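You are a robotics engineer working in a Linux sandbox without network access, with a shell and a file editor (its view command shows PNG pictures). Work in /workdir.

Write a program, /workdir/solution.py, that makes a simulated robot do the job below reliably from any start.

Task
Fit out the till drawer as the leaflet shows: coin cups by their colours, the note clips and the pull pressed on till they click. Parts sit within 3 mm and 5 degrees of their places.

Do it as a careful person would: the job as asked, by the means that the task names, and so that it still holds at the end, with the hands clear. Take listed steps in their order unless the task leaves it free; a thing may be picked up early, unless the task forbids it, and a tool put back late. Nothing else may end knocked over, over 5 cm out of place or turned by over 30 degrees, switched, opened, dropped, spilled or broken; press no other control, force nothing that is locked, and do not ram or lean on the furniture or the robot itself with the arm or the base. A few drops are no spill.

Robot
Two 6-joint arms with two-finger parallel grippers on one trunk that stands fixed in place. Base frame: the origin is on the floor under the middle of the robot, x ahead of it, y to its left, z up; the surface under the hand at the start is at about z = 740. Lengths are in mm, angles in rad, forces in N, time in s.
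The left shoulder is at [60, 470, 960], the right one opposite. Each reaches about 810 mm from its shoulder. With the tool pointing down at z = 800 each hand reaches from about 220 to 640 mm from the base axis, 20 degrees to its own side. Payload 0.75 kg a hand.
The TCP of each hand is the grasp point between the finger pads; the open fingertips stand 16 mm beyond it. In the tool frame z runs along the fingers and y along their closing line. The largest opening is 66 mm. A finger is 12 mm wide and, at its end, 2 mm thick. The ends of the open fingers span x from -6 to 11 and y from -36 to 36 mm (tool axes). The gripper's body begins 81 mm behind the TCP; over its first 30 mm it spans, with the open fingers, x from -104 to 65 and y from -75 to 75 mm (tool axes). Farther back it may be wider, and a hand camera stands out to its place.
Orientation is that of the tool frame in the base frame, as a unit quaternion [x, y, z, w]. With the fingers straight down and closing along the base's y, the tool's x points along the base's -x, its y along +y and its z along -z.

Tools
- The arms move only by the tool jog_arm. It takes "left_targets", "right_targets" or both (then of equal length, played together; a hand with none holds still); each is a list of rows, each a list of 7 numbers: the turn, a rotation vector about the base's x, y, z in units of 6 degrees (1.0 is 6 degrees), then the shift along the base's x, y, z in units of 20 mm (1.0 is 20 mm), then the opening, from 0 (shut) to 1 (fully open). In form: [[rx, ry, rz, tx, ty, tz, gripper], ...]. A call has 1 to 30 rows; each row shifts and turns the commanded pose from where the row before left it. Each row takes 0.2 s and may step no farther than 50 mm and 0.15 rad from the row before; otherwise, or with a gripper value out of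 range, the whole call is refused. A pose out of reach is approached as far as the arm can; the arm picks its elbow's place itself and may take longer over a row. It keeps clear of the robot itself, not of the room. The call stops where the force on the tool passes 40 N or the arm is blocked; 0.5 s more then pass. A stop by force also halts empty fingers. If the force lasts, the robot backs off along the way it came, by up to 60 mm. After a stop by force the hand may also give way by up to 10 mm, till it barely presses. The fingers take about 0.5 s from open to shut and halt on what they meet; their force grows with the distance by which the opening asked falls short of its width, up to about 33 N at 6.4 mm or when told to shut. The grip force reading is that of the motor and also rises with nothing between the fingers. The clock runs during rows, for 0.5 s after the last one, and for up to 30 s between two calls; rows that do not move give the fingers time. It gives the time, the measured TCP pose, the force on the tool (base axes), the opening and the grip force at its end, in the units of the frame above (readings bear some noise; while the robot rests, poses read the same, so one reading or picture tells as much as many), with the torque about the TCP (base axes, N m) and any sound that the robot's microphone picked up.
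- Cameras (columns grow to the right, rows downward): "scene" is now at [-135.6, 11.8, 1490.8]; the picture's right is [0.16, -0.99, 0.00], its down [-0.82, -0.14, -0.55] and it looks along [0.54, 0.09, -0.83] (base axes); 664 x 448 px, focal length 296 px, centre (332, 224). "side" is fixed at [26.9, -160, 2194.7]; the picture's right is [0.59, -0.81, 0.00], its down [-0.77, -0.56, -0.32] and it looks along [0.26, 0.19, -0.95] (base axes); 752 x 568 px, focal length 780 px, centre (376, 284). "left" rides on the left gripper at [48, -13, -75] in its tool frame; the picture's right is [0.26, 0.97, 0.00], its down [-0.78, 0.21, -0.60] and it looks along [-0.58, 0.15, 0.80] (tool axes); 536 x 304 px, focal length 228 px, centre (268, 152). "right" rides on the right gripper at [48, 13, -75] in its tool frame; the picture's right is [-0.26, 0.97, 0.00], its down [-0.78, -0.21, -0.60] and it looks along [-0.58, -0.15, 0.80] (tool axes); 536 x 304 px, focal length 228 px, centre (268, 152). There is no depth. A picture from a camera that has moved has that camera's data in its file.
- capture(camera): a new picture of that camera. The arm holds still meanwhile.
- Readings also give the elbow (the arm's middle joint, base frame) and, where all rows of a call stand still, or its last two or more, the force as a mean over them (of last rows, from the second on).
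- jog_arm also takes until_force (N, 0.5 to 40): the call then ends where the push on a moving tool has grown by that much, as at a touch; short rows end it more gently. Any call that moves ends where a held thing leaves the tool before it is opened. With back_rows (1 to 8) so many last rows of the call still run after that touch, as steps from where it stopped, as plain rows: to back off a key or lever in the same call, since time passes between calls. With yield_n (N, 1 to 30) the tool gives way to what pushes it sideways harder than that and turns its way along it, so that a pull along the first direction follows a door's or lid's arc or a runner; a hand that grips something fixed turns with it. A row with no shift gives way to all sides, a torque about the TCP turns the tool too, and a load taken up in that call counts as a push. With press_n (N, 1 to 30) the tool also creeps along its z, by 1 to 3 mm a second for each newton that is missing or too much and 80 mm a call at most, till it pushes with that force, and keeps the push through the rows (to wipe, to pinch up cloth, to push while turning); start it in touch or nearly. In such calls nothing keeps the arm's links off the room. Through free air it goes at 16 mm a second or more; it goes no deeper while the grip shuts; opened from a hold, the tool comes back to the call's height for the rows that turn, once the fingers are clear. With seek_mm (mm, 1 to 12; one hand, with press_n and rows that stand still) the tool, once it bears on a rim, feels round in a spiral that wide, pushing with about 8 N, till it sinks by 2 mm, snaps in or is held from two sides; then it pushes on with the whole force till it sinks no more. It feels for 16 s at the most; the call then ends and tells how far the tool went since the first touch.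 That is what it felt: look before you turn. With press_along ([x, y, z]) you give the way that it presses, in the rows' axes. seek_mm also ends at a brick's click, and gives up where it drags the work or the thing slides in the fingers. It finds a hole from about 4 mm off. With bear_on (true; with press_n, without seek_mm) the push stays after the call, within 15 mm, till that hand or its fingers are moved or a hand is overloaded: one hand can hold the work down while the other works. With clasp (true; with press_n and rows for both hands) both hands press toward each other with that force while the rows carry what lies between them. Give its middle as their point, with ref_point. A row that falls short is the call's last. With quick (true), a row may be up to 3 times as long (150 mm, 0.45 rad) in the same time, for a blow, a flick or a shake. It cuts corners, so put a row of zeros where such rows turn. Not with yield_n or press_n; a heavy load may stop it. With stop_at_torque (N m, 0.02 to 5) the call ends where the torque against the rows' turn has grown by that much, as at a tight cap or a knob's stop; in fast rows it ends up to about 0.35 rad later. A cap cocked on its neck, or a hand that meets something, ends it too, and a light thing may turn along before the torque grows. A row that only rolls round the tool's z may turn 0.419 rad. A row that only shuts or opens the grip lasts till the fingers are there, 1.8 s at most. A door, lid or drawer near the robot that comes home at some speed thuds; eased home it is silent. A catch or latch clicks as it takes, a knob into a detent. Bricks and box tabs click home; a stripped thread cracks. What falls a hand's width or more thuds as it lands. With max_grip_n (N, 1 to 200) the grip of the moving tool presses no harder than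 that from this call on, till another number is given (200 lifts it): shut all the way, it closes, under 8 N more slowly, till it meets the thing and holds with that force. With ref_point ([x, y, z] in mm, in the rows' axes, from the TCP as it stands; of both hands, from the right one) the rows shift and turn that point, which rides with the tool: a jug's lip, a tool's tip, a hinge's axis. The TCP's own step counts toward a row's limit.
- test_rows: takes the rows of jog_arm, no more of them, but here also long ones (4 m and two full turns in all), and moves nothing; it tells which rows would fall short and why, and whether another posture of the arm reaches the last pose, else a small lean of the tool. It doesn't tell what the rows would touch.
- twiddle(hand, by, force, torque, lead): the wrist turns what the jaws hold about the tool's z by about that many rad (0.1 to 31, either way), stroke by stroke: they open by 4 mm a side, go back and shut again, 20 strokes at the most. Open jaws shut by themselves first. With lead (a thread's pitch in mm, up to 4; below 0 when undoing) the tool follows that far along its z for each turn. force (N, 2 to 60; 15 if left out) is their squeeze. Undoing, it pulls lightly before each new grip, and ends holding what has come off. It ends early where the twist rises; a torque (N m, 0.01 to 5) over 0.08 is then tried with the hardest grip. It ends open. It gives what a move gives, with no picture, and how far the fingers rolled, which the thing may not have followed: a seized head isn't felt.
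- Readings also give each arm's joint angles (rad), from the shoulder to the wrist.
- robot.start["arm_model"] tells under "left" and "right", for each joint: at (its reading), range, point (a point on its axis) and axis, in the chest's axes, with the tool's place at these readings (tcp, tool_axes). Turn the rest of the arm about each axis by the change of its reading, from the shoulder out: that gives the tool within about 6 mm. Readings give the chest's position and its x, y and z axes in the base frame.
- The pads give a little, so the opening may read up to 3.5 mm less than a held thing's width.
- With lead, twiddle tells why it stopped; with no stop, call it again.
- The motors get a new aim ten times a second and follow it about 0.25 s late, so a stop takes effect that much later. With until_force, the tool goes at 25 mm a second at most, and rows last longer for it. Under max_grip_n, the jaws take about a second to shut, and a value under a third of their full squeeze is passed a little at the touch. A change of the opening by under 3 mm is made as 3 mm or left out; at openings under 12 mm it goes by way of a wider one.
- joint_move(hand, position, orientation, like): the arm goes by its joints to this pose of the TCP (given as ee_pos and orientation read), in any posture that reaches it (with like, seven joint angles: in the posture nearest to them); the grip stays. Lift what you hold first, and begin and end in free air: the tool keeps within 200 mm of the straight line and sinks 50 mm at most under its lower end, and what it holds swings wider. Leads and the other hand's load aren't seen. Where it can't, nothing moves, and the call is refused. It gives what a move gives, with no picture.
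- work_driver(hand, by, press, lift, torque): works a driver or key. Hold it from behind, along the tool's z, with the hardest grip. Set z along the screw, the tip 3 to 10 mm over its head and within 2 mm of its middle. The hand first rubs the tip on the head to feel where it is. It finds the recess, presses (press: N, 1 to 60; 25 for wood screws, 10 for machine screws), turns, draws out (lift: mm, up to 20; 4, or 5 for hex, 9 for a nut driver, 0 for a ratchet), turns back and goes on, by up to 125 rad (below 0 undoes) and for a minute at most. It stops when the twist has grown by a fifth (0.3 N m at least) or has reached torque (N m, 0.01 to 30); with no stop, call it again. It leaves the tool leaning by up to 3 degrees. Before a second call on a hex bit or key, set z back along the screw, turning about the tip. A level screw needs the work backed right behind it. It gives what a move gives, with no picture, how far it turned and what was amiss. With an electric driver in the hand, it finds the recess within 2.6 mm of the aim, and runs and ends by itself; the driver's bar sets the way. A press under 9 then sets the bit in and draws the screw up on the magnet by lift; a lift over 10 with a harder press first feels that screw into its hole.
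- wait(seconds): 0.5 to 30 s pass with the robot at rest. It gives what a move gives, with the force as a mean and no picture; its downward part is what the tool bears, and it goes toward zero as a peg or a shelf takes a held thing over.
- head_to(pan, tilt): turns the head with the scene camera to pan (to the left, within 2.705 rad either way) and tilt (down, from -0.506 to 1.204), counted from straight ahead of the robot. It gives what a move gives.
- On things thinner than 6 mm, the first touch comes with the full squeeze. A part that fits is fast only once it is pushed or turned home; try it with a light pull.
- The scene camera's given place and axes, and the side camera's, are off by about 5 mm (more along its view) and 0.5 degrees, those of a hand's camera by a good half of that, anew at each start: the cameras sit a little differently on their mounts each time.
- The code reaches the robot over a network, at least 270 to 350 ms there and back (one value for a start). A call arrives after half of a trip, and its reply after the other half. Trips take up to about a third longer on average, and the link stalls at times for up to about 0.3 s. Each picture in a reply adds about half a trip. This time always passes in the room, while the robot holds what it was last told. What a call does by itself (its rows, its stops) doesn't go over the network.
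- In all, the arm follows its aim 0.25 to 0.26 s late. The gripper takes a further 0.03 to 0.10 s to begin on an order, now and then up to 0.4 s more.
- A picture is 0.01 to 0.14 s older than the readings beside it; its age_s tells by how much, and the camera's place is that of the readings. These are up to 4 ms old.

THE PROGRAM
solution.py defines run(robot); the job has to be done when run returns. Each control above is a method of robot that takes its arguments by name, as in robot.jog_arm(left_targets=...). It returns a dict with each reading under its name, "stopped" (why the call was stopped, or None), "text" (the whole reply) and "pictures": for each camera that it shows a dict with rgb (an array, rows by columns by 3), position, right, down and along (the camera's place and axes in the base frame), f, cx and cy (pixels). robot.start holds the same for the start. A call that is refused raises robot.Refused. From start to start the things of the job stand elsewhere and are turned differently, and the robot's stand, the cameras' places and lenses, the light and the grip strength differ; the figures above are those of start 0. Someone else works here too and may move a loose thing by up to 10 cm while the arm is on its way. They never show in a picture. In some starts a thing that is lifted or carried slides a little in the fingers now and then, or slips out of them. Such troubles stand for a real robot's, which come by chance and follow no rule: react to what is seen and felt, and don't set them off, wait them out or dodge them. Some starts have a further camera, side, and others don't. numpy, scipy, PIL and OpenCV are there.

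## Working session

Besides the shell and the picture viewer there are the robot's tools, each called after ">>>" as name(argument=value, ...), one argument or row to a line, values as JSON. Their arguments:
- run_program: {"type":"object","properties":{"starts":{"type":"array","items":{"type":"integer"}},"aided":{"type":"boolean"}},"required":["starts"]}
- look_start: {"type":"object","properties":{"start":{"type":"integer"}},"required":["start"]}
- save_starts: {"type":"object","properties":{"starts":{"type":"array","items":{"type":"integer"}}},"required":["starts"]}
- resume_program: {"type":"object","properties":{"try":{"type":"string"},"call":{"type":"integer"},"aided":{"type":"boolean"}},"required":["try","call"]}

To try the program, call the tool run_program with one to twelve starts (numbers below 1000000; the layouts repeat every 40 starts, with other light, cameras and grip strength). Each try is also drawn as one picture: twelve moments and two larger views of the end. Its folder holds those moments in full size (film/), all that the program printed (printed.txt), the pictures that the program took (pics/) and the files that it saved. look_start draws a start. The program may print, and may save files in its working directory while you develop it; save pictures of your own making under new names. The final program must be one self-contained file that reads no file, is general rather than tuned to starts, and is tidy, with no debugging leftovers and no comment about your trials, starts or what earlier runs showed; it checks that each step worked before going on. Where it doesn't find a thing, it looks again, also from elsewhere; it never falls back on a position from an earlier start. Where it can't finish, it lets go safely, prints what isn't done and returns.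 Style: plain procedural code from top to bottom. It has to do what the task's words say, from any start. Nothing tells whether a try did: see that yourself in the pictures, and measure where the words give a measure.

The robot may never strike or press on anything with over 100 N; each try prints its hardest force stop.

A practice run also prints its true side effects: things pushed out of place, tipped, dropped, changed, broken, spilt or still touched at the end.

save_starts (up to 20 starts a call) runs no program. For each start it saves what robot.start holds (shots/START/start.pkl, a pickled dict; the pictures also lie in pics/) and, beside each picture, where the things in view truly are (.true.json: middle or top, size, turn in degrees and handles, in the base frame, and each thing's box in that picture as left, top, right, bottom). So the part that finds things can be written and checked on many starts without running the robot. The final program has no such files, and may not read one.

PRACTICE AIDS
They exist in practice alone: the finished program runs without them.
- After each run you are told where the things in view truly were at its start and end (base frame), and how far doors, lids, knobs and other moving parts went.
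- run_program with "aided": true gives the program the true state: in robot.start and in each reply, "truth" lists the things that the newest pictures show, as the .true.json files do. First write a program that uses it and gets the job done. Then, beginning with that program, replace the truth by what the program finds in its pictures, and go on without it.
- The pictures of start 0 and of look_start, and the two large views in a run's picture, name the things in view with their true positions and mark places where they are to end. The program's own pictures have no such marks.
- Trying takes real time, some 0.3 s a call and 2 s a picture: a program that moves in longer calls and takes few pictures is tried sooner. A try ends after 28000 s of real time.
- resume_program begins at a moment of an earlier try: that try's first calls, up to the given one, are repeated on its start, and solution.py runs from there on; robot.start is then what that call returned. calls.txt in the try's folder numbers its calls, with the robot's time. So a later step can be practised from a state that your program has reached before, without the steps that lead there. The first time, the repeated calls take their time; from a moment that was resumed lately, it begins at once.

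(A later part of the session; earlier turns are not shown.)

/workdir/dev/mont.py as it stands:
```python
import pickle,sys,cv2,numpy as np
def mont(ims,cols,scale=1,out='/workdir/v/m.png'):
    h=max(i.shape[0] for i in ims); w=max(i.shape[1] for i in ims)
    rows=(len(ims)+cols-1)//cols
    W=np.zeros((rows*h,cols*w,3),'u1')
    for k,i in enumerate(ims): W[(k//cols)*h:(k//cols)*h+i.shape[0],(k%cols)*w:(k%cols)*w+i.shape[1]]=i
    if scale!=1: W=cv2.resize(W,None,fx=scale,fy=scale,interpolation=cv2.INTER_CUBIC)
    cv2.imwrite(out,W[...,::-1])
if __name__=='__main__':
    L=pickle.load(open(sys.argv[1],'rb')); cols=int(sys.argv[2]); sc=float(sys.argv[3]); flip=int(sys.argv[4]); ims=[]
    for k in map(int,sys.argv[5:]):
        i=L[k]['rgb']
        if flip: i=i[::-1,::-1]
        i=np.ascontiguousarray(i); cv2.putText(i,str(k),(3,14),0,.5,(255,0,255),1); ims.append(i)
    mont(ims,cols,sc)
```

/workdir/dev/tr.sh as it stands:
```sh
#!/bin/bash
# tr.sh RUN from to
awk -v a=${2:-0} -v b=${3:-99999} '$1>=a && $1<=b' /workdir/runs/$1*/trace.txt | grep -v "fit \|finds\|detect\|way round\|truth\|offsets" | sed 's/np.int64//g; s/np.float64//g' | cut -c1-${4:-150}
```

```bash
cd /workdir/dev; python3 st.py 024 2>&1 | cut -c1-700
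```

```text
80 -2 @66 L49 L10 SLID1
80 0 @110 R6 a3 37/37 R(0/1)
80 1 @145 R6 a4 36/40 R(21/42) L6 a3 34/36 R(0/0)
80 5 @221 R12 a2 33/36 -1/-0 R(-0/1)
80 18 @268 [275]!the pull is not where it! [401]!no pull is to be found! [431]!the fingers met something on the! [439]!the pull is not where it! [447]!stopped in row 14 (left hand):! [448]!stopped in row 4 (left hand):! L10 a2 -1/-1 R(-2/-1) *snap R(0/1)
80 -1 @495
82 -2 @44 L49 L10 SLID3
82 0 @88 R6 a3 33/38 R(0/1)
82 1 @123 R6 a2 35/36 R(1/2)
82 5 @155 R12 a4 35/38 -2/1 R(-0/1)
82 18 @194 L10 a7 -8/-7 a3 -10/-10 a2 -9/-8 a3 -8/-8 a2 -8/-7 a2 0/1 [357]!the pull is not where it! L10 a2 -1/-0
82 -1 @414
83 -2 @44 [48]!the grey cup is not where! SLID2
83 0 @70 R6 a2 37/37 R(-0/0)
83 1 @102 R6 a4 33/42 a3 35/40 a7 36/37 R(1/1)
83 5 @183 R12 a4 35/37 -0/0 R(0/1)
83 18 @223 L10 a2 -1/-1 R(-2/-1) *snap R(0/1)
83 -1 @265
84 -2 @49 L16.4 [72]!the pull is not where it! [77]!no way to take a pull!
84 0 @77 R6 a2 34/37 R(0/0)
84 1 @109 R6 a4 34/43 a5 37/39 R(1/1)
84 5 @168 R12 a5 35/36 -0/0 R(-0/0)
84 18 @213 R10 [223]!a part slipped out of the! R10 a4 -1/-1 [285]!no way to take a pull!
84 -1 @285
85 -2 @42 [49]!the fingers met something on the! L10 SLID2
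85 0 @83 R6 a2 36/37 R(0/1)
85 1 @116 R6 a3 36/37 R(1/1)
85 5 @151 R12 a2 35/38 -2/-1 R(0/1)
85 18 @186 L10 a2 -4/-3 R10 a2 -1/-1 R10 a4 -4/-3 [340]!no way to take a pull! NUDGE [350]!no way to take a pull! NUDGE [359]!no way to take a pull! NUDGE
85 -1 @378
90 -2 @55 SLID1
90 0 @70 R6 a1 36/37 R(1/13) R(-0/0)
90 1 @116 R6 a2 36/37 R(1/13) R(-0/0)
90 5 @163 R12 a3 38/38 -0/1 R(1/2)
90 18 @205 R10 a3 -4/-4 [251]!no way to take a pull! [251]!the pull can be neither taken! [251]!no way to take a pull! [251]!the pull can be neither taken! [251]!no way to take a pull! [251]!the pull can be neither taken! [251]!no way to take a pull! [251]!the pull can be neither taken! [251]!no way to take a pull! [251]!the pull can be neither taken! [251]!no way to take a pull! NUDGE [260]!no way to take a pull! [260]!the pull can be neither taken! [260]!no way to take a pull! [260]!the pull can be neither taken! [260]!no way to take a pull! [260]!the pull can be neither taken! [260]!no way to take a pull! [260]!the pull can be neither taken! [260]!no way to take a pull! [260]!the pull can
90 -1 @260
95 -2 @47 L49 L49 L16.4 SLID0 L10 SLID1
95 0 @138 R6 [147]!a part slipped out of the! R6 a1 34/38 R(0/1)
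95 1 @183 R6 L6 a2 36/37 R(0/1)
95 5 @230 R12 L12 a3 38/39 -2/2 R(-0/0)
95 18 @290 L10 a3 -0/-0 R(-3/-1) *snap R(-0/0)
95 -1 @399
96 -2 @44 [48]!the pull is not where it! L49 L32 L49 L10 SLID1
96 0 @128 R6 [138]!a part slipped out of the! R6 a3 34/35 R(0/1)
96 1 @177 R26=0.0 [187]!the fingers did not close on! R26=0.0 [198]!the fingers did not close on! NUDGE R26 L6 a2 32/37 R(-0/-0)
96 5 @250 R12 a5 36/37 -0/1 R(1/2)
96 18 @296 L10 R10 a3 -1/-1 [388]!no way to take a pull! [388]!the pull can be neither taken! [388]!no way to take a pull! [388]!the pull can be neither taken! [388]!no way to take a pull! [388]!the pull can be neither taken! [388]!no way to take a pull! [388]!the pull can be neither taken! [388]!no way to take a pull! NUDGE R10 a2 -1/-1 R10 a1 -2/-1 [475]!no way to take a pull! NUDGE [484]!no way to take a pull! NUDGE
96 -1 @490
```

```bash
cd /workdir; cat src/11_kinds.py src/04_shapes.py
```

```text
# ---------------------------------------------------------------- the kinds of things, and how a hand can hold them

PAD, TIP = np.array([2.3, 0, 11]), np.array([2.6, 0, 16])
PASSING, SETTING_DOWN = 6., 6.


def grasps_on(shape, sites):
    """All ways to pinch a shape. A site is (point between the pads, closing direction, width, cost)."""
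    rows = []
    for point, across, width, cost in sites:
        base = shift(*point)
        base[:3, :3] = Rotation.align_vectors([across], [[0, 1, 0]])[0].as_matrix()
        rows += [(base @ spin(Y, lean) @ spin(Z, turn) @ shift(*-PAD), width, cost)
                 for lean in np.arange(0, 360, 15) * DEG for turn in (0, np.pi)]
    frames, widths, costs = map(np.array, zip(*rows))
    clear = np.all([hand_room(arm, frames, widths + 2, [(shape, np.eye(4))], 2, -np.inf) > .5 for arm in world.arms], 0)
    return Record(frames=frames[clear], widths=widths[clear], costs=costs[clear])


def make_kind(name, shape, sites=(), turns=(np.eye(4),), alike=(), unlike=(), **more):
    """turns: the ways it can rest on the table, the usual ones first. homes: the frames it can have in its holder.
    Turned by a frame in alike it is the same; by one in unlike it only looks much the same."""
    traits = dict(usual=1, plain=True, force=200, holder=None, least=16, sure=.42, fair=.38, push=12, snaps=False,
                  leeway=spread_of((6, 6, .5), (.4, .4, min(8, 300 / shape.radius))))
    return Record(name=name, shape=shape, grasps=grasps_on(shape, sites) if sites else None, unlike=unlike,
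                  rests=[resting(shape, turn) for turn in turns], alike=np.array([np.eye(4), *alike]), **{**traits, **more})


def make_kinds():
    ex, ey, ez = np.eye(3)
    upright, half = [np.eye(4)], [spin(axis, np.pi) for axis in (X, Y, Z)]
    flat, aside = ([spin(axis, s * np.pi / 2) for s in (-1, 1)] for axis in (X, Y))

    def board(name, shape, spots, turns, **more):
        _, thick, tall = shape.high - shape.low
        sites = [((x, 0, s * (tall / 2 - 9)), ey, round(thick), (x / 70) ** 2) for x in spots for s in (-1, 1)]
        sites += [((x, s * (5 - thick / 4), 0), ez, tall, 2 + (x / 70) ** 2) for x in spots for s in (-1, 1)]
        homes = np.array([shift(0, y, 4 + tall / 2) @ turn for y in np.arange(-170, 171, 2) for turn in upright + half[2:]])
        pokes = [((x, 0, tall / 2), np.pi / 2) for x in spots]
        return make_kind(name, shape, sites, turns, holder='rack', homes=homes, pokes=pokes,
                         leeway=spread_of((5, 5, 2), (1, 1, 2)), **more)

    walls = [((x, 111, 34), ey, 10, 0) for x in (-130, -88, -56, -16, 16, 56, 88, 130)] + [((0, 111, 40), ey, 10, 1)]
    walls += [((x, y, 44), ex, 11, 0) for x in (-146.5, 146.5) for y in (-91, -53, -5, 40, 85)]
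    kinds = [make_kind('box', box_shape(), walls, least=60, fair=.47, leeway=spread_of((7, 7, .1), (.03, .03, 2))),
             make_kind('leaflet', leaflet_shape(), leeway=spread_of((8, 8, .5), (4, 4, 3))),
             make_kind('rack', rack_shape(), sure=.22), make_kind('rail', rail_shape(), sure=.35),
             board('long divider', divider_shape(290, SHORT_SLOTS, 1, 'walnut'), (-96, -48, -18, 18, 48, 96), flat,
                   alike=half[2:], unlike=half[:1], usual=0, entry=46, guided=40, push=0),
             board('short divider', divider_shape(208, (-87, -31), -1, 'birch'), (-59, -10, 20, 50, 78), flat,
                   unlike=half, usual=0, entry=34, guided=8),
             board('front', front_shape(), (-90, -45, 0, 45, 90), upright + flat, unlike=half[2:], entry=46, guided=40)]
    sites = [(np.multiply(point, s), *more) for s in (-1, 1) for point, *more in
             [((0, 0, 14.5), ey, 49, 0), ((0, 0, 13.5), ex, 32, .5), ((12, 0, 0), ey, 49, 2), ((0, 19, 0), ex, 32, 2)]]
    pokes = [((0, 23 * s, 20), np.pi / 2) for s in (-1, 1)] + [((14.5 * s, 0, 20), 0) for s in (-1, 1)]
    kinds += [make_kind(colour + ' cup', cup_shape(colour), sites, upright + [flat[0], aside[0], half[0]], alike=half[2:],
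                        unlike=half[:1], entry=40, guided=18, pokes=pokes, force=15, push=6, plain=colour != 'grey') for colour in ('red', 'yellow', 'grey')]
    sites = [((0, 0, 13.5), ex, 20, .5), ((0, 0, 13.3), ey, 16.4, 0), ((0, 0, -8), ey, 16.4, 3), ((0, 0, 6), ex, 20, 2)]
    sites += [((0, y, z), across, width, 2) for y, z in [(-36, -8.3), (-60, -18.3)] for across, width in [(ex, 16.2), ((0, -.385, .923), 2.7)]]
    kinds.append(make_kind('note clip', clip_shape(), sites, aside + [spin(X, -12.5 * DEG), spin(X, 155 * DEG)], holder='rail',
                           homes=np.array([shift(x, 0, 27.3) @ turn for x in np.arange(-100, 101, 2) for turn in upright + half[2:]]),
                           usual=2, plain=False, entry=10.5, guided=6, pokes=[((0, 0, 16.5), yaw) for yaw in (0, np.pi / 2)], push=28, snaps=True))
    sites = [((x, -10, z), ey, 10, abs(x) / 10) for x in (-7, 0, 7) for z in (-4.5, 4.5)]
    sites += [((x, -10, 0), ez, 15.6, 2 + abs(x) / 20) for x in (-30, 0, 30)]
    kinds.append(make_kind('pull', pull_shape(), sites, upright + flat[1:], alike=half[1:2], entry=8, guided=5, push=0, snaps=True))
    return {kind.name: kind for kind in kinds}


def list_places():
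    """The leaflet's steps: which kind of part goes where in the box, and along which way.
    Cups come in on a slant, which sets the first of two against its wall and the second against the first."""
    ex, ey, ez = np.eye(3)
    places = []

    def add(name, M, way=-ez, slant=0 * ex, beyond=0 * ex):
        kind = world.kinds[name]
        setting = SETTING_DOWN + 3 * (1 - np.eye(2))[:, None] + 6 * (np.arange(len(kind.rests)) >= kind.usual)[:, None]
        places.append(Record(number=len(places), kind=kind, M=M, way=way, slant=slant, beyond=beyond, part=None, clicks=0, done=False, box_tried=False,
                             passing=np.full(2, PASSING), setting=setting))

    for y in LONG_SLOTS[::-1]:
        add('long divider', shift(0, y, FLOOR + 13))
    for x in SHORT_SLOTS:
        add('short divider', shift(x, 6, FLOOR + 13) @ spin(Z, np.pi / 2))
    add('front', shift(0, FRONT_SLOT, FLOOR + 23))
    for k, colour in enumerate(3 * ['red'] + 3 * ['yellow'] + 2 * ['grey']):
        side = -1 if k < 6 else 1
        add(colour + ' cup', shift(NOTCHES[k // 2] + side * (16.5, -16.5)[k % 2], np.mean(LONG_SLOTS), FLOOR + 20),
            slant=.16 * side * ex, beyond=(1.5, 4.9)[k % 2] * side * ex)
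    for x in NOTCHES:
        add('note clip', shift(x, 111, 36))
    add('pull', shift(0, FRONT_SLOT - 13, FLOOR + 23), ey)
    return places


def add_thing(kind):
    return add_node(kind.name, None, None, spread_of(0, 0), kind.shape, kind=kind, seen=None, last=None, misses=0, leads=np.zeros(0))
# ---------------------------------------------------------------- the shapes of the things and of the robot

TABLE, FLOOR, PLATFORM = 740., 8., 160.
FRONT_SLOT, LONG_SLOTS, SHORT_SLOTS, NOTCHES = -105., (-81., -25.), (-72., 0., 72.), (-108., -36., 36., 108.)
RIM = np.array([(-152., -116, 0), (152, -116, 0), (152, 116, 0), (-152, 116, 0)])


def post(a, b, low, high, ease_a, ease_b):
    """The outline of what stands between two slots, with a bevel on each side that is eased."""
    return [(a, low), (b, low), *([(b, high - 1.8), (b - 1.3, high)] if ease_b else [(b, high)]),
            *([(a + 1.3, high), (a, high - 1.8)] if ease_a else [(a, high)])]


def box_shape():
    """Origin under the middle, x along the long dividers, y toward the back wall."""
    pieces = [block(-152, 152, -116, 116, 0, 7.7)]
    for s in (-1, 1):
        pieces.append(block(s * 146.4, s * 152, -116, 116, 7.7, 54))
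        for n, (a, b) in enumerate(spans(-116, 116, [(FRONT_SLOT, 12.5)] + [(y, 6.4) for y in LONG_SLOTS])):
            pieces.append(prism(post(a, b, 7.7, 54, n > 0, n < 3), X, s * 141, s * 146.4))
    notches, slots = [(x, 21.2) for x in NOTCHES], [(x, 6.4) for x in SHORT_SLOTS]
    pieces.append(block(-141, 141, 111.5, 116, 7.7, 36))
    pieces += [block(a, b, 111.5, 116, 36, 42) for a, b in spans(-141, 141, notches)]
    pieces += [block(a, b, 106, 111.5, 7.7, 36) for a, b in spans(-141, 141, slots)]
    pieces += [prism(post(a, b, 36, 42, n in (2, 4, 6), n in (1, 3, 5)), Y, 106, 111.5)
               for n, (a, b) in enumerate(spans(-141, 141, notches + slots))]
    return solid(pieces, 'birch', 3)


def divider_shape(length, notches, side, colour):
    """Origin in the middle; the notches are in the upper (side 1) or the lower half (-1)."""
    teeth = [prism(post(a, b, 0, 13, n > 0, n < len(notches)), Y, -3, 3) * [1, 1, side]
             for n, (a, b) in enumerate(spans(-length / 2, length / 2, [(x, 6.6) for x in notches]))]
    return solid([block(-length / 2, length / 2, -3, 3, -13 * side, 0)] + teeth, colour)


def front_shape():
    """Origin in the middle; the holes face -y."""
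    return solid([block(-145, 145, -6, 6, -23, 23)], 'oak', holes=[prism(octagon(x, 0, 3.4), Y, -6.1, -5) for x in (-24, 24)])


def cup_shape(colour):
    """Origin in the middle."""
    return solid([block(-16, 16, -24.5, 24.5, -20, -17)] + [block(13 * s, 16 * s, -24.5, 24.5, -17, 20) for s in (-1, 1)]
                 + [block(-13, 13, 21.5 * s, 24.5 * s, -17, 20) for s in (-1, 1)], colour)


def clip_shape():
    """Origin between the jaws' roots; the tongue points to -y."""
    bends = [(-8.2, 3.3), (-77, -25.4), (-89.3, -21.8)]
    tongue = [prism([(y, z + t) for y, z in bends[k:k + 2] for t in (-1.45, 1.45)], X, -8.1, 8.1) for k in (0, 1)]
    return solid([block(-10, 10, -8.2, 8.2, 0, 16.5)] + [block(-10, 10, 5.4 * s, 8.2 * s, -10.5, 0) for s in (-1, 1)] + tongue, 'black')


def pull_shape():
    """The pegs point to +y; the posts end at y = 7."""
    bar = [(-10 + y * a, z * b) for y, z in [(5, 6), (3, 7.8)] for a in (-1, 1) for b in (-1, 1)]
    return solid([prism(bar, X, -38, 38)] + [block(x - 6, x + 6, -5, 7, -6, 6) for x in (-24, 24)]
                 + [prism(octagon(x, 0, 2.8), Y, 7, 15) for x in (-24, 24)], 'brass')


def rail_shape():
    return solid([block(-107, 107, -4.6, 4.6, 0, 27.3), block(-107, 107, 4.6, 34, 0, 4.3)], 'green')


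def rack_shape():
    return solid([block(52 * s, 72 * s, -118, 118, 0, 14) for s in (-1, 1)]
                 + [block(-52, 52, 98 * s, 118 * s, 0, 3.7) for s in (-1, 1)], 'green')


def leaflet_shape():
    return solid([prism([(0, 0), (2, 0), (180, 245), (178, 245)], X, -213, 213)], 'white', 5)


def taper(*sections):
    return np.array([(x, y, z) for z, x0, x1, y0, y1 in sections for x in (x0, x1) for y in (y0, y1)], float)


def finger_shape(side):
    """In the tool frame, with the hand shut."""
    root = prism([(-22.4, -39.7), (18.8, -39.7), (26.5, -47), (29, -52), (27, -58), (19, -63), (-19, -63), (-25, -55)], Y, 5.6, 23)
    pieces = [taper((16, -2.3, 7.6, 0, 1), (-39.7, -22.4, 18.8, 5.6, 25.2)), root, block(-19, 19, 7, 25, -81, -63)]
    return solid([piece * [1, side, 1] for piece in pieces], 'black', 2.2)


def hand_shape(side):
    return solid([block(-24, 24, -75, 75, -112, -81), block(-30, 30, -32, 32, -215, -112),
                  block(24, 65, -15 * side - 12, -15 * side + 12, -95, -73),
                  prism([(-24, -100), (-66, -100), (-92, -88), (-106, -118), (-70, -140), (-24, -140)], Y, -23, 23)], 'black', 7)
```

```bash
cd /workdir/dev; ./tr.sh 024_start90 215 252 170 | grep -v "fit .* \(cup\|divider\|clip\|rack\|rail\|leaflet\)" | grep -v "truth .* \(long\|oak\)" | tail -70
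```

```text
215 429 closed right pull 10.0 9.1
216 431 direct [2.55  inf]
216 431 change 18.78 9.28
220 438 doubt 0.81
222 444 doubt 0.81
224 446 doubt 0.62
227 449 aim [ -0.77 -12.92  -1.43] [ -0.71 -12.73  -1.13]
230 453 aim [ -0.63 -11.68  -1.84] [ -0.28 -10.96  -0.94]
232 457 aim [ -0.19 -10.87   0.05] [ -0.09 -10.65   0.17]
235 472 pressed 3.83 [-7.7, -9.1, 3.9]
237 472 height [-0.02 -4.38 -1.3 ] [ 0.13 -4.01 -0.55]
251 499 pick cost inf ['pull', 'left'] [(0), 13]
251 499 TROUBLE no way to take a pull and get it to its place
251 499 TROUBLE the pull can be neither taken nor pushed
251 499 pick cost inf ['pull', 'left'] [(0), 13]
251 499 TROUBLE no way to take a pull and get it to its place
251 499 TROUBLE the pull can be neither taken nor pushed
251 499 pick cost inf ['pull', 'left'] [(0), 13]
251 499 TROUBLE no way to take a pull and get it to its place
251 499 TROUBLE the pull can be neither taken nor pushed
251 499 pick cost inf ['pull', 'left'] [(0), 13]
251 499 TROUBLE no way to take a pull and get it to its place
251 499 TROUBLE the pull can be neither taken nor pushed
251 499 pick cost inf ['pull', 'left'] [(0), 13]
251 499 TROUBLE no way to take a pull and get it to its place
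251 499 TROUBLE the pull can be neither taken nor pushed
251 499 pick cost inf ['pull', 'left'] [(0), 13]
251 499 TROUBLE no way to take a pull and get it to its place
251 499 MARK NUDGE
```

```bash
cd /workdir/dev; ./tr.sh 024_start90 230 251 170 | grep -v "pick cost\|TROUBLE" | head -60; python3 ov.py 024_start90 3 0.9 231 232 236 237 242 244 2>&1 | tail -3; cat ov.py
```

```text
230 453 aim [ -0.63 -11.68  -1.84] [ -0.28 -10.96  -0.94]
232 457 aim [ -0.19 -10.87   0.05] [ -0.09 -10.65   0.17]
235 472 pressed 3.83 [-7.7, -9.1, 3.9]
237 472 height [-0.02 -4.38 -1.3 ] [ 0.13 -4.01 -0.55]
251 499 MARK NUDGE
    v=[v for v in loadall(f'/workdir/runs/{run}/views.pkl') if v['call']==call][-1]; v['rgb']=cv2.imread(f'/workdir/runs/{run}/v/{call}.png')[...,::-1]; return v
      ~~~~~~~~~~~~~~~~~~~~~~~~~~~~~~~~~~~~~~~~~~~~~~~~~~~~~~~~~~~~~~~~~~~~~~~~~^^^^
IndexError: list index out of range
"""ov.py RUN cols scale call...  : overlays of the believed world on the pictures"""
from lib import *
def loadall(f):
    out=[]
    with open(f,'rb') as h:
        while True:
            try: out.append(pickle.load(h))
            except EOFError: return out
def shapes():
    S={'box':box_shape(),'leaflet':leaflet_shape(),'rack':rack_shape(),'rail':rail_shape(),'long divider':divider_shape(290,SHORT_SLOTS,1,'walnut'),'short divider':divider_shape(208,(-87,-31),-1,'birch'),'front':front_shape(),'note clip':clip_shape(),'pull':pull_shape()}
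    for c in('red','yellow','grey'): S[c+' cup']=cup_shape(c)
    for h,s in(('left',1),('right',-1)): S[h]=hand_shape(s); S[h+' finger0']=finger_shape(-1); S[h+' finger1']=finger_shape(1)
    return S
def loadview(run,call):
    v=[v for v in loadall(f'/workdir/runs/{run}/views.pkl') if v['call']==call][-1]; v['rgb']=cv2.imread(f'/workdir/runs/{run}/v/{call}.png')[...,::-1]; return v
if __name__=='__main__':
    os.system('rm -f /workdir/v/m.png')
    run=glob.glob('/workdir/runs/'+sys.argv[1]+'*')[0].split('/')[-1]; S=shapes(); ims=[]
    for a in sys.argv[4:]:
        raw=a.endswith('r'); a=a.rstrip('r').split(':'); v=loadview(run,int(a[0])); pic=picture(v)
        B=[(S[n],inv(v['C'])@M) for n,M in v['bodies'] if n in S and n!=v['cam']]; sc=2 if len(a)==1 else 4
        im=overlay(pic,B,show=[] if raw else None,scale=sc)
        if len(a)>1: x,y=int(a[1]),int(a[2]); im=np.ascontiguousarray(im[y*4:y*4+608,x*4:x*4+1072])
        cv2.putText(im,a[0]+v['cam'][0],(5,28),0,1,(0,255,0),2); ims.append(im)
    mont(ims,int(sys.argv[2]),float(sys.argv[3]))
```

View /workdir/v/m.png

```text
The path /workdir/v/m.png does not exist. Please provide a valid path.
```

```bash
cd /workdir/dev; ls ../runs/024_start90/v | sort -n | tail -18 | tr '\n' ' '; awk '$1>=230 && $1<=251' ../runs/024_start90/trace.txt | grep -v "pick cost\|TROUBLE" | cut -c1-170 | head -60; sed -n '232,254p' ../runs/024_start90/calls.txt | cut -c1-150
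```

```text
220.png 222.png 224.png 226.png 227.png 229.png 230.png 232.png 236.png 237.png 242.png 245.png 247.png 249.png 251.png 258.png 260.png 262.png 230 453     fit l box  n227 s0.79 w0.73 u0 d0.0 
230 453 aim [ -0.63 -11.68  -1.84] [ -0.28 -10.96  -0.94]
232 457 aim [ -0.19 -10.87   0.05] [ -0.09 -10.65   0.17]
232 457     truth before till drawer box [ 1.3  0.2 -0. ] -22.0 0
232 457     truth before long divider [ 1.8 -0.2 -0. ] -22.0 0
232 457     truth before long divider [2.  0.3 0.1] -22.0 0
232 457     truth before oak front [2.  0.6 1.5] -22.0 90
232 457     truth before brass pull [ 1.1  1.8 -0.9] -22.0 90
235 472 pressed 3.83 [-7.7, -9.1, 3.9]
236 472     fit r pull  n107 s0.58 w0.45 u1 d0.1 
236 472     fit r pull again n107 s0.59 w0.49 u1 d0.0 
236 472     fit r pull again n107 s0.58 w0.45 u1 d0.3 
237 472     fit l box  n227 s0.76 w0.72 u0 d0.6 
237 472 height [-0.02 -4.38 -1.3 ] [ 0.13 -4.01 -0.55]
237 472     truth pressed till drawer box [ 1.7  0.7 -0. ] -22.0 0
237 472     truth pressed long divider [ 1.1  0.3 -0. ] -22.0 0
237 472     truth pressed long divider [1.4 0.8 0.1] -22.0 0
237 472     truth pressed oak front [1.4 0.1 1.5] -22.0 90
237 472     truth pressed brass pull [ 1.2  1.3 -0.9] -22.0 90
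242 479     fit r box  n229 s0.67 w0.60 u1 d0.6 
242 479     fit r pull  n137 s0.26 w0.20 u1 d1.1 BAD
242 479     fit r pull again n126 s0.31 w0.15 u6 d5.8 BAD
242 479     fit r pull again n125 s0.31 w0.16 u2 d5.8 BAD
245 486     fit r pull  n166 s0.32 w0.21 u8 d7.2 BAD
245 486     fit r pull again n152 s0.30 w0.18 u4 d7.6 BAD
245 486     fit r pull again n153 s0.31 w0.18 u2 d7.6 BAD
247 488     fit r box  n200 s0.69 w0.62 u2 d0.7 
247 488     fit r pull  n129 s0.22 w0.17 u1 d0.7 BAD
247 488     fit r pull again n186 s0.25 w0.17 u4 d7.7 BAD
247 488     fit r pull again n123 s0.27 w0.19 u2 d0.3 BAD
249 495     fit s box  n250 s0.74 w0.68 u0 d0.2 
249 495   finds scene {}
251 499     fit r box  n214 s0.77 w0.74 u4 d1.7 
251 499     fit r rack  n156 s0.54 w0.44 u3 d1.1 
251 499     fit r rack again n156 s0.55 w0.45 u1 d1.3 
251 499     fit r rack again n156 s0.55 w0.45 u0 d1.2 
251 499     fit r short divider  n30 s0.43 w0.24 u1 d0.8 BAD
251 499     fit r short divider again n30 s0.43 w0.24 u1 d0.9 BAD
251 499     fit r short divider again n30 s0.45 w0.25 u0 d1.9 BAD
251 499   way round short divider [0.  7.9 5.6] [-0.9 18.5 14.9]
251 499     fit r short divider  n47 s0.64 w0.41 u1 d0.3 
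251 499     fit r short divider again n47 s0.65 w0.39 u0 d0.3 
251 499     fit r short divider again n48 s0.65 w0.41 u0 d1.7 
251 499   way round short divider [ 0.  16.3  8.8] [ 1.4 26.5 18.5]
251 499     fit r short divider  n82 s0.37 w0.15 u1 d1.6 BAD
251 499     fit r short divider again n82 s0.39 w0.15 u1 d2.6 BAD
251 499     fit r short divider again n82 s0.38 w0.14 u0 d1.8 BAD
251 499   way round short divider [ 6.3 -8.2 -8.2] [ 6.3 -8.2 -8.2]
251 499     fit r short divider  n49 s0.64 w0.36 u1 d1.8 
251 499     fit r short divider again n49 s0.65 w0.33 u1 d3.2 
251 499     fit r short divider again n50 s0.67 w0.39 u1 d3.3 
251 499   way round short divider [ 0.   8.2 17.6] [ 0.   8.2 17.6]
251 499   finds right {}
251 499   finds right {'pull': [0.5, 0.5, 0.5, 0.49]}
251 499     fit r pull  n125 s0.53 w0.50 u0 d0.1 
251 499     fit r pull again n125 s0.54 w0.51 u0 d0.1 
251 499     fit r pull again n125 s0.52 w0.50 u0 d0.1 
251 499   detect pull 0.5 [ 395. -211.  755.] True
251 499 MARK NUDGE
232 457.1 s capture
233 464.1 s jog_arm
234 470.2 s jog_arm
235 471.6 s jog_arm
236 471.9 s capture
237 472.5 s capture
238 474.1 s jog_arm
239 475.3 s jog_arm
240 477.1 s jog_arm
241 478.6 s jog_arm
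242 478.9 s capture
243 483.7 s jog_arm
244 485.8 s jog_arm
245 486.1 s capture
246 488.2 s jog_arm
247 488.5 s capture
248 495.2 s jog_arm
249 495.5 s capture
250 499.3 s jog_arm
251 499.6 s capture
252 514.9 s jog_arm
253 517.1 s jog_arm
254 518.5 s jog_arm
```

```bash
cd /workdir/dev; python3 ov.py 024_start90 2 0.7 236 237 242 247 2>&1 | tail -3
```

```text
(no output)
```

View /workdir/v/m.png

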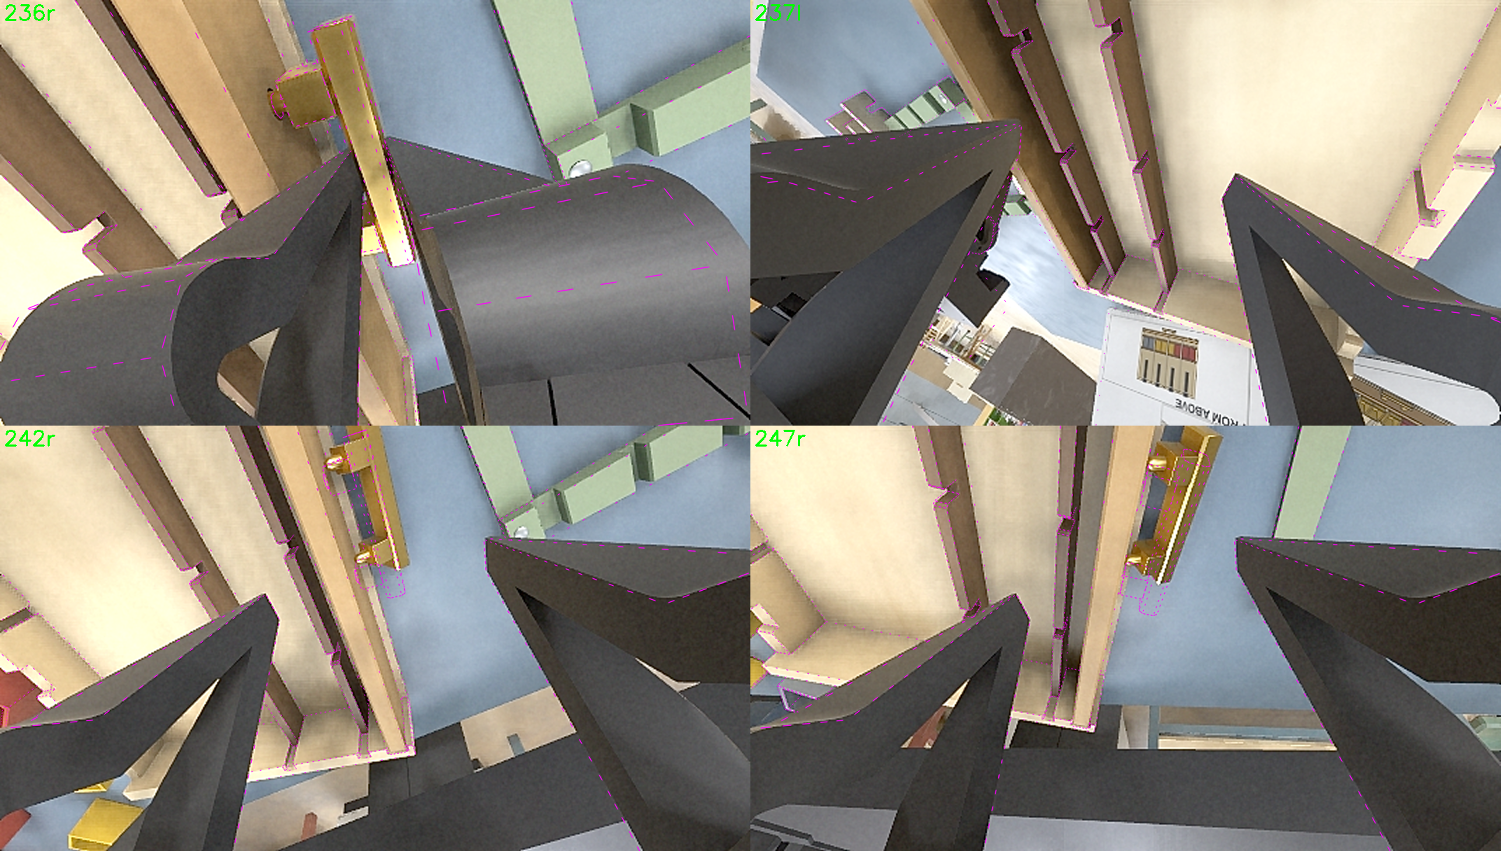

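```bash
cd /workdir; cat src/09_move.py; cat dev/lib.py | head -40; cat dev/ck.py
```

```text
# ---------------------------------------------------------------- moving the arms

FRICTION = np.array([5, 10.5, 6, 2.5, 2.5, 3.5]) / 1000


class Trouble(Exception):
    """Something did not go as it should."""


def lose(thing):
    """Forgets where a thing is."""
    thing.last, arm = pose(thing), arm_of(thing)
    thing.parent, thing.M, world.unsought = None, None, True
    if arm:
        arm.held = None


def send(*moves, **options):
    """Plays rows; each move is (arm, rows)."""
    try:
        reply = world.robot.jog_arm(**{arm.name + '_targets': rows for arm, rows in moves}, **options)
    except world.robot.Refused as refusal:
        reply = dict(stopped=str(refusal))
    else:
        take_readings(reply)
    for arm, _ in moves:
        if reply['stopped'] or 'press_n' in options:
            arm.want, arm.aim, arm.synced = arm.q, arm.q + arm.sag + FRICTION * arm.way, False
    for arm in world.arms:
        if arm.held and arm.width < arm.held.width - 1.5:
            lose(arm.held)
            raise Trouble('a part slipped out of the fingers')
    if reply['stopped'] and 'press_n' not in options:
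        raise Trouble(reply['stopped'])


def rows_along(arm, path):
    """The rows that lead the joints through a path. Their aims run ahead by what friction and weight take from them."""
    aims, rows = [arm.aim], []
    for q in path - arm.offset - arm.slack:
        arm.way, arm.want = np.clip(arm.way + (q - arm.want) / .0005, -1, 1), q
        aims.append(q + arm.sag + FRICTION * arm.way)
    frames = forward(arm.side, np.transpose(aims))
    for twist in map(gap, frames, frames[1:]):
        count = int(max(norm(twist[:3]) / 49, norm(twist[3:]) / .148)) + 1
        rows += count * [[*twist[3:] / count / (6 * DEG), *twist[:3] / count / 20, arm.opening / 66]]
    arm.aim, arm.parked = aims[-1], False
    return rows


def jog(arm, path, learning=1., **options):
    """Goes through a path of the joints, and takes that share of the miss at its end for sag."""
    rows = rows_along(arm, path)
    for k in range(0, len(rows), 30):
        send((arm, rows[k:k + 30]), **options)
    dev_jog(arm, not learning)  # dev
    missed = learning * (arm.want - arm.q)
    arm.want, arm.sag = arm.want - missed, arm.sag + missed


def standing(arm, count=1):
    return arm, count * [[0] * 6 + [arm.opening / 66]]


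def set_fingers(arm, opening, **options):
    arm.opening = min(opening, 66.)
    send(standing(arm), **options)


def press(arm, way, force, reach, **options):
    """Goes on along a direction, by that many mm or so, till the tool pushes with the force."""
    ahead = forward(arm.side, backward(arm.side, shift(*20 * way) @ arm.M) - arm.offset - arm.slack)
    way = unit(gap(forward(arm.side, arm.q), ahead)[:3])
    send(standing(arm, min(30, 8 + int(reach / 3))), press_n=force, press_along=way.tolist(), **options)


def paced(side, path, pace):
    """Cuts a path into rows of about that many mm, with a gentle start and end."""
    frames = forward(side, path.T)
    done = np.cumsum([0] + [max(norm(twist[:3]), 300 * norm(twist[3:]), 1e-6) for twist in map(gap, frames, frames[1:])])
    steps = np.r_[.5, np.ones(int(done[-1] / pace)), .5]
    return np.transpose([np.interp(np.cumsum(steps) / steps.sum() * done[-1], done, q) for q in path.T])


def between(start, goal, count=12):
    twist, shares = gap(start, goal), np.linspace(0, 1, count)[:, None]
    frames = np.tile(start, (count, 1, 1))
    frames[:, :3, :3] = Rotation.from_rotvec(shares * twist[3:]).as_matrix() @ start[:3, :3]
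    frames[:, :3, 3] += shares * twist[:3]
    return frames


def wanted(arm):
    """The tool frame that was last asked for; in free air, the one that was reached."""
    return forward(arm.side, arm.want + arm.offset + arm.slack)


def slide(arm, M, pace=12, **options):
    """Leads the tool straight to a frame."""
    path = backward(arm.side, between(wanted(arm), M))
    if np.abs(np.diff(path, axis=0)).max() > .4:
        raise Trouble('the wrist would have to turn over')
    jog(arm, paced(arm.side, np.clip(path, JOINT_LOW - .1, JOINT_HIGH + .1), pace), **options)


def settle(arm, M, way, learning):
    """Draws back and comes to a tool frame along a direction, so that each joint has taken up its friction."""
    q = backward(arm.side, M)
    back = backward(arm.side, shift(*-14 * way) @ M) - q
    back = np.copysign(np.maximum(np.abs(back), [.012, .022, .018, .016, .016, .02]), back)
    jog(arm, q + np.outer([1, *np.linspace(1, 0, 8)], back), learning)


def lift(arm, height=HOVER, **options):
    slide(arm, shift(z=height) @ arm.M, 15, **options)


def route(arm, goal):
    """A path of the joints that keeps clear of everything."""
    start = backward(arm.side, arm.M)
    ends = arm_room(arm, np.array([start, goal]))
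    for attempt in range(60):
        stops = [start, goal]
        if attempt:
            rise = shift(*rng.normal(size=2) * 2 * attempt, rng.uniform(15, 40 + 12 * min(attempt, 16)))
            first, last = (backward(arm.side, rise @ forward(arm.side, q)) for q in stops)
            middle = (first + last) / 2 + rng.normal(size=6) * min(.015 * attempt, .5)
            stops[1:1] = np.clip([first, middle, last], np.maximum(JOINT_LOW, [-9, -9, .65, -9, -9, -9]), JOINT_HIGH)
        path = np.vstack([np.linspace(a, b, 10) for a, b in zip(stops, stops[1:])])
        probes = paced(arm.side, path, 25)
        ahead = 25 * np.arange(len(probes))
        needed = np.minimum(20, np.minimum(ends[0] + .1 * ahead, ends[1] + .1 * ahead[::-1]) - 2)
        if (arm_room(arm, probes) > needed).all():
            return path
    raise Trouble('no clear way for the %s arm' % arm.name)


def joint_move(arm, M):
    """After this, the aim that the motors follow is known."""
    aim, before = backward(arm.side, M), arm.q
    try:
        take_readings(world.robot.joint_move(hand=arm.name, position=M[:3, 3].tolist(), like=np.insert(aim, 2, 0).tolist(),
                                             orientation=Rotation.from_matrix(M[:3, :3]).as_quat().tolist()))
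    except world.robot.Refused:
        return
    arm.aim, arm.want, arm.way, arm.synced = aim, arm.q, np.clip((arm.q - before) / .005, -1, 1), True
    arm.sag = arm.aim - arm.q - FRICTION * arm.way


def travel(arm, M):
    if not arm.synced:
        joint_move(arm, shift(z=8) @ forward(arm.side, arm.q))
    jog(arm, paced(arm.side, route(arm, backward(arm.side, M)), 32 if arm.held else 42))


def parking(arm):
    return shift(330, 560 * arm.side, 1000) @ spin(Z, 30 * DEG * arm.side) @ spin(Y, np.pi)


def park(arm):
    if not arm.parked:
        travel(arm, parking(arm))
        arm.parked = True
"""loads src/*.py into this namespace, plus drawing helpers"""
import os; os.environ['OMP_NUM_THREADS']=os.environ['OPENBLAS_NUM_THREADS']='1'
import glob,pickle,time,sys
for _f in sorted(glob.glob('/workdir/src/[0-9]*.py')): exec(compile(open(_f).read(),_f,'exec'))
np.set_printoptions(precision=2,suppress=True,linewidth=170)
from mont import mont
def overlay(pic,bodies,show=None,scale=2,gamma=.7,up=np.array([0,0,-1.])):
    im=cv2.resize((np.clip(pic.rgb/np.percentile(pic.rgb,98),0,1)**gamma*255).astype('u1'),None,fx=scale,fy=scale,interpolation=cv2.INTER_CUBIC)
    sc=stage(pic,bodies,up)
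    for k,(s,M) in enumerate(bodies):
        if show is not None and k not in show: continue
        P=apply(M,s.points); ok=P[:,2]>15; uv=project(pic,P); ok&=(uv>0).all(1)&(uv<pic.size).all(1)
        if not ok.any(): continue
        P=P[ok]; tn=s.tangents[ok]@M[:3,:3].T; v=trace(pic,sc,uv[ok])[0]>P[:,2]-.3
        for a,b in zip(project(pic,(P-.45*tn)[v]),project(pic,(P+.45*tn)[v])):
            cv2.line(im,tuple((((a+.5)*scale-.5)*16).astype(int).tolist()),tuple((((b+.5)*scale-.5)*16).astype(int).tolist()),(255,0,255),1,cv2.LINE_AA,4)
    return im
def campose(p):
    M=shift(*p['position']); M[:3,:3]=Rotation.from_matrix(np.array([p['right'],p['down'],p['along']]).T).as_matrix(); return M
def mount0(s):
    r=np.array([.256*s,.9667,0]); a=np.array([-.577,.1528*s,.8022]); M=shift(48,-13.3*s,-74.2); M[:3,:3]=Rotation.from_matrix(np.array([r,np.cross(a,r),a]).T).as_matrix(); return M
def shapefit(build,b,free,colour,groups,iters=5,step=2.5,wide=2.,lim=2.):
    """groups: list of dict(views=[dict(pic,M (camera<-group frame),arg,others)], G (group frame->shape, refined), S prior cov)"""
    b=dict(b)
    for it in range(iters):
        cache={}; H=np.eye(len(free))*.02; g=np.zeros(len(free)); sc=[]; keep=[]
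        for gr in groups:
            gr.setdefault('t',np.zeros(6)); A=inv(gr['S']); ga=-A@gr['t']; B=np.zeros((6,len(free)))
            for v in gr['views']:
                arg=v.get('arg')
                if arg not in cache:
                    mk=lambda b:build(b) if arg is None else build(b,arg)
                    P0=mk(b); S=solid(P0,colour,step); rows=edge_samples(P0,step)
                    pts=lambda P:np.array([P[k][i]+(P[k][j]-P[k][i])*t for k,i,j,t in rows])
                    base=pts(P0); from scipy.spatial import cKDTree; ix=cKDTree(base).query(S.points)[1]
                    cache[arg]=S,np.stack([(pts(mk({**b,k:b[k]+.01}))-base)[ix]/.01 for k in free],2)
                S,dP=cache[arg]; M=v['M']@gr['G']@frame_of(gr['t']); v['body']=(S,M); up=v.get('up',np.array([0,0,-1.]))
                if 'own' in v:
                    f=fit_edges(v['pic'],S,M,v['own'],v.get('others',[]),up)
                    if f is None: continue
from lib import *
def load(run, call=None):
    d=glob.glob('/workdir/runs/'+run+'*')[0]
    calls=sorted(int(f.split('ck_')[1][:-4]) for f in glob.glob(d+'/ck_*.pkl'))
    call=calls[0] if call is None else max(c for c in calls if c<=call)
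    _,_,w=pickle.load(open('%s/ck_%d.pkl'%(d,call),'rb')); vars(world).update(vars(w)); return call
```

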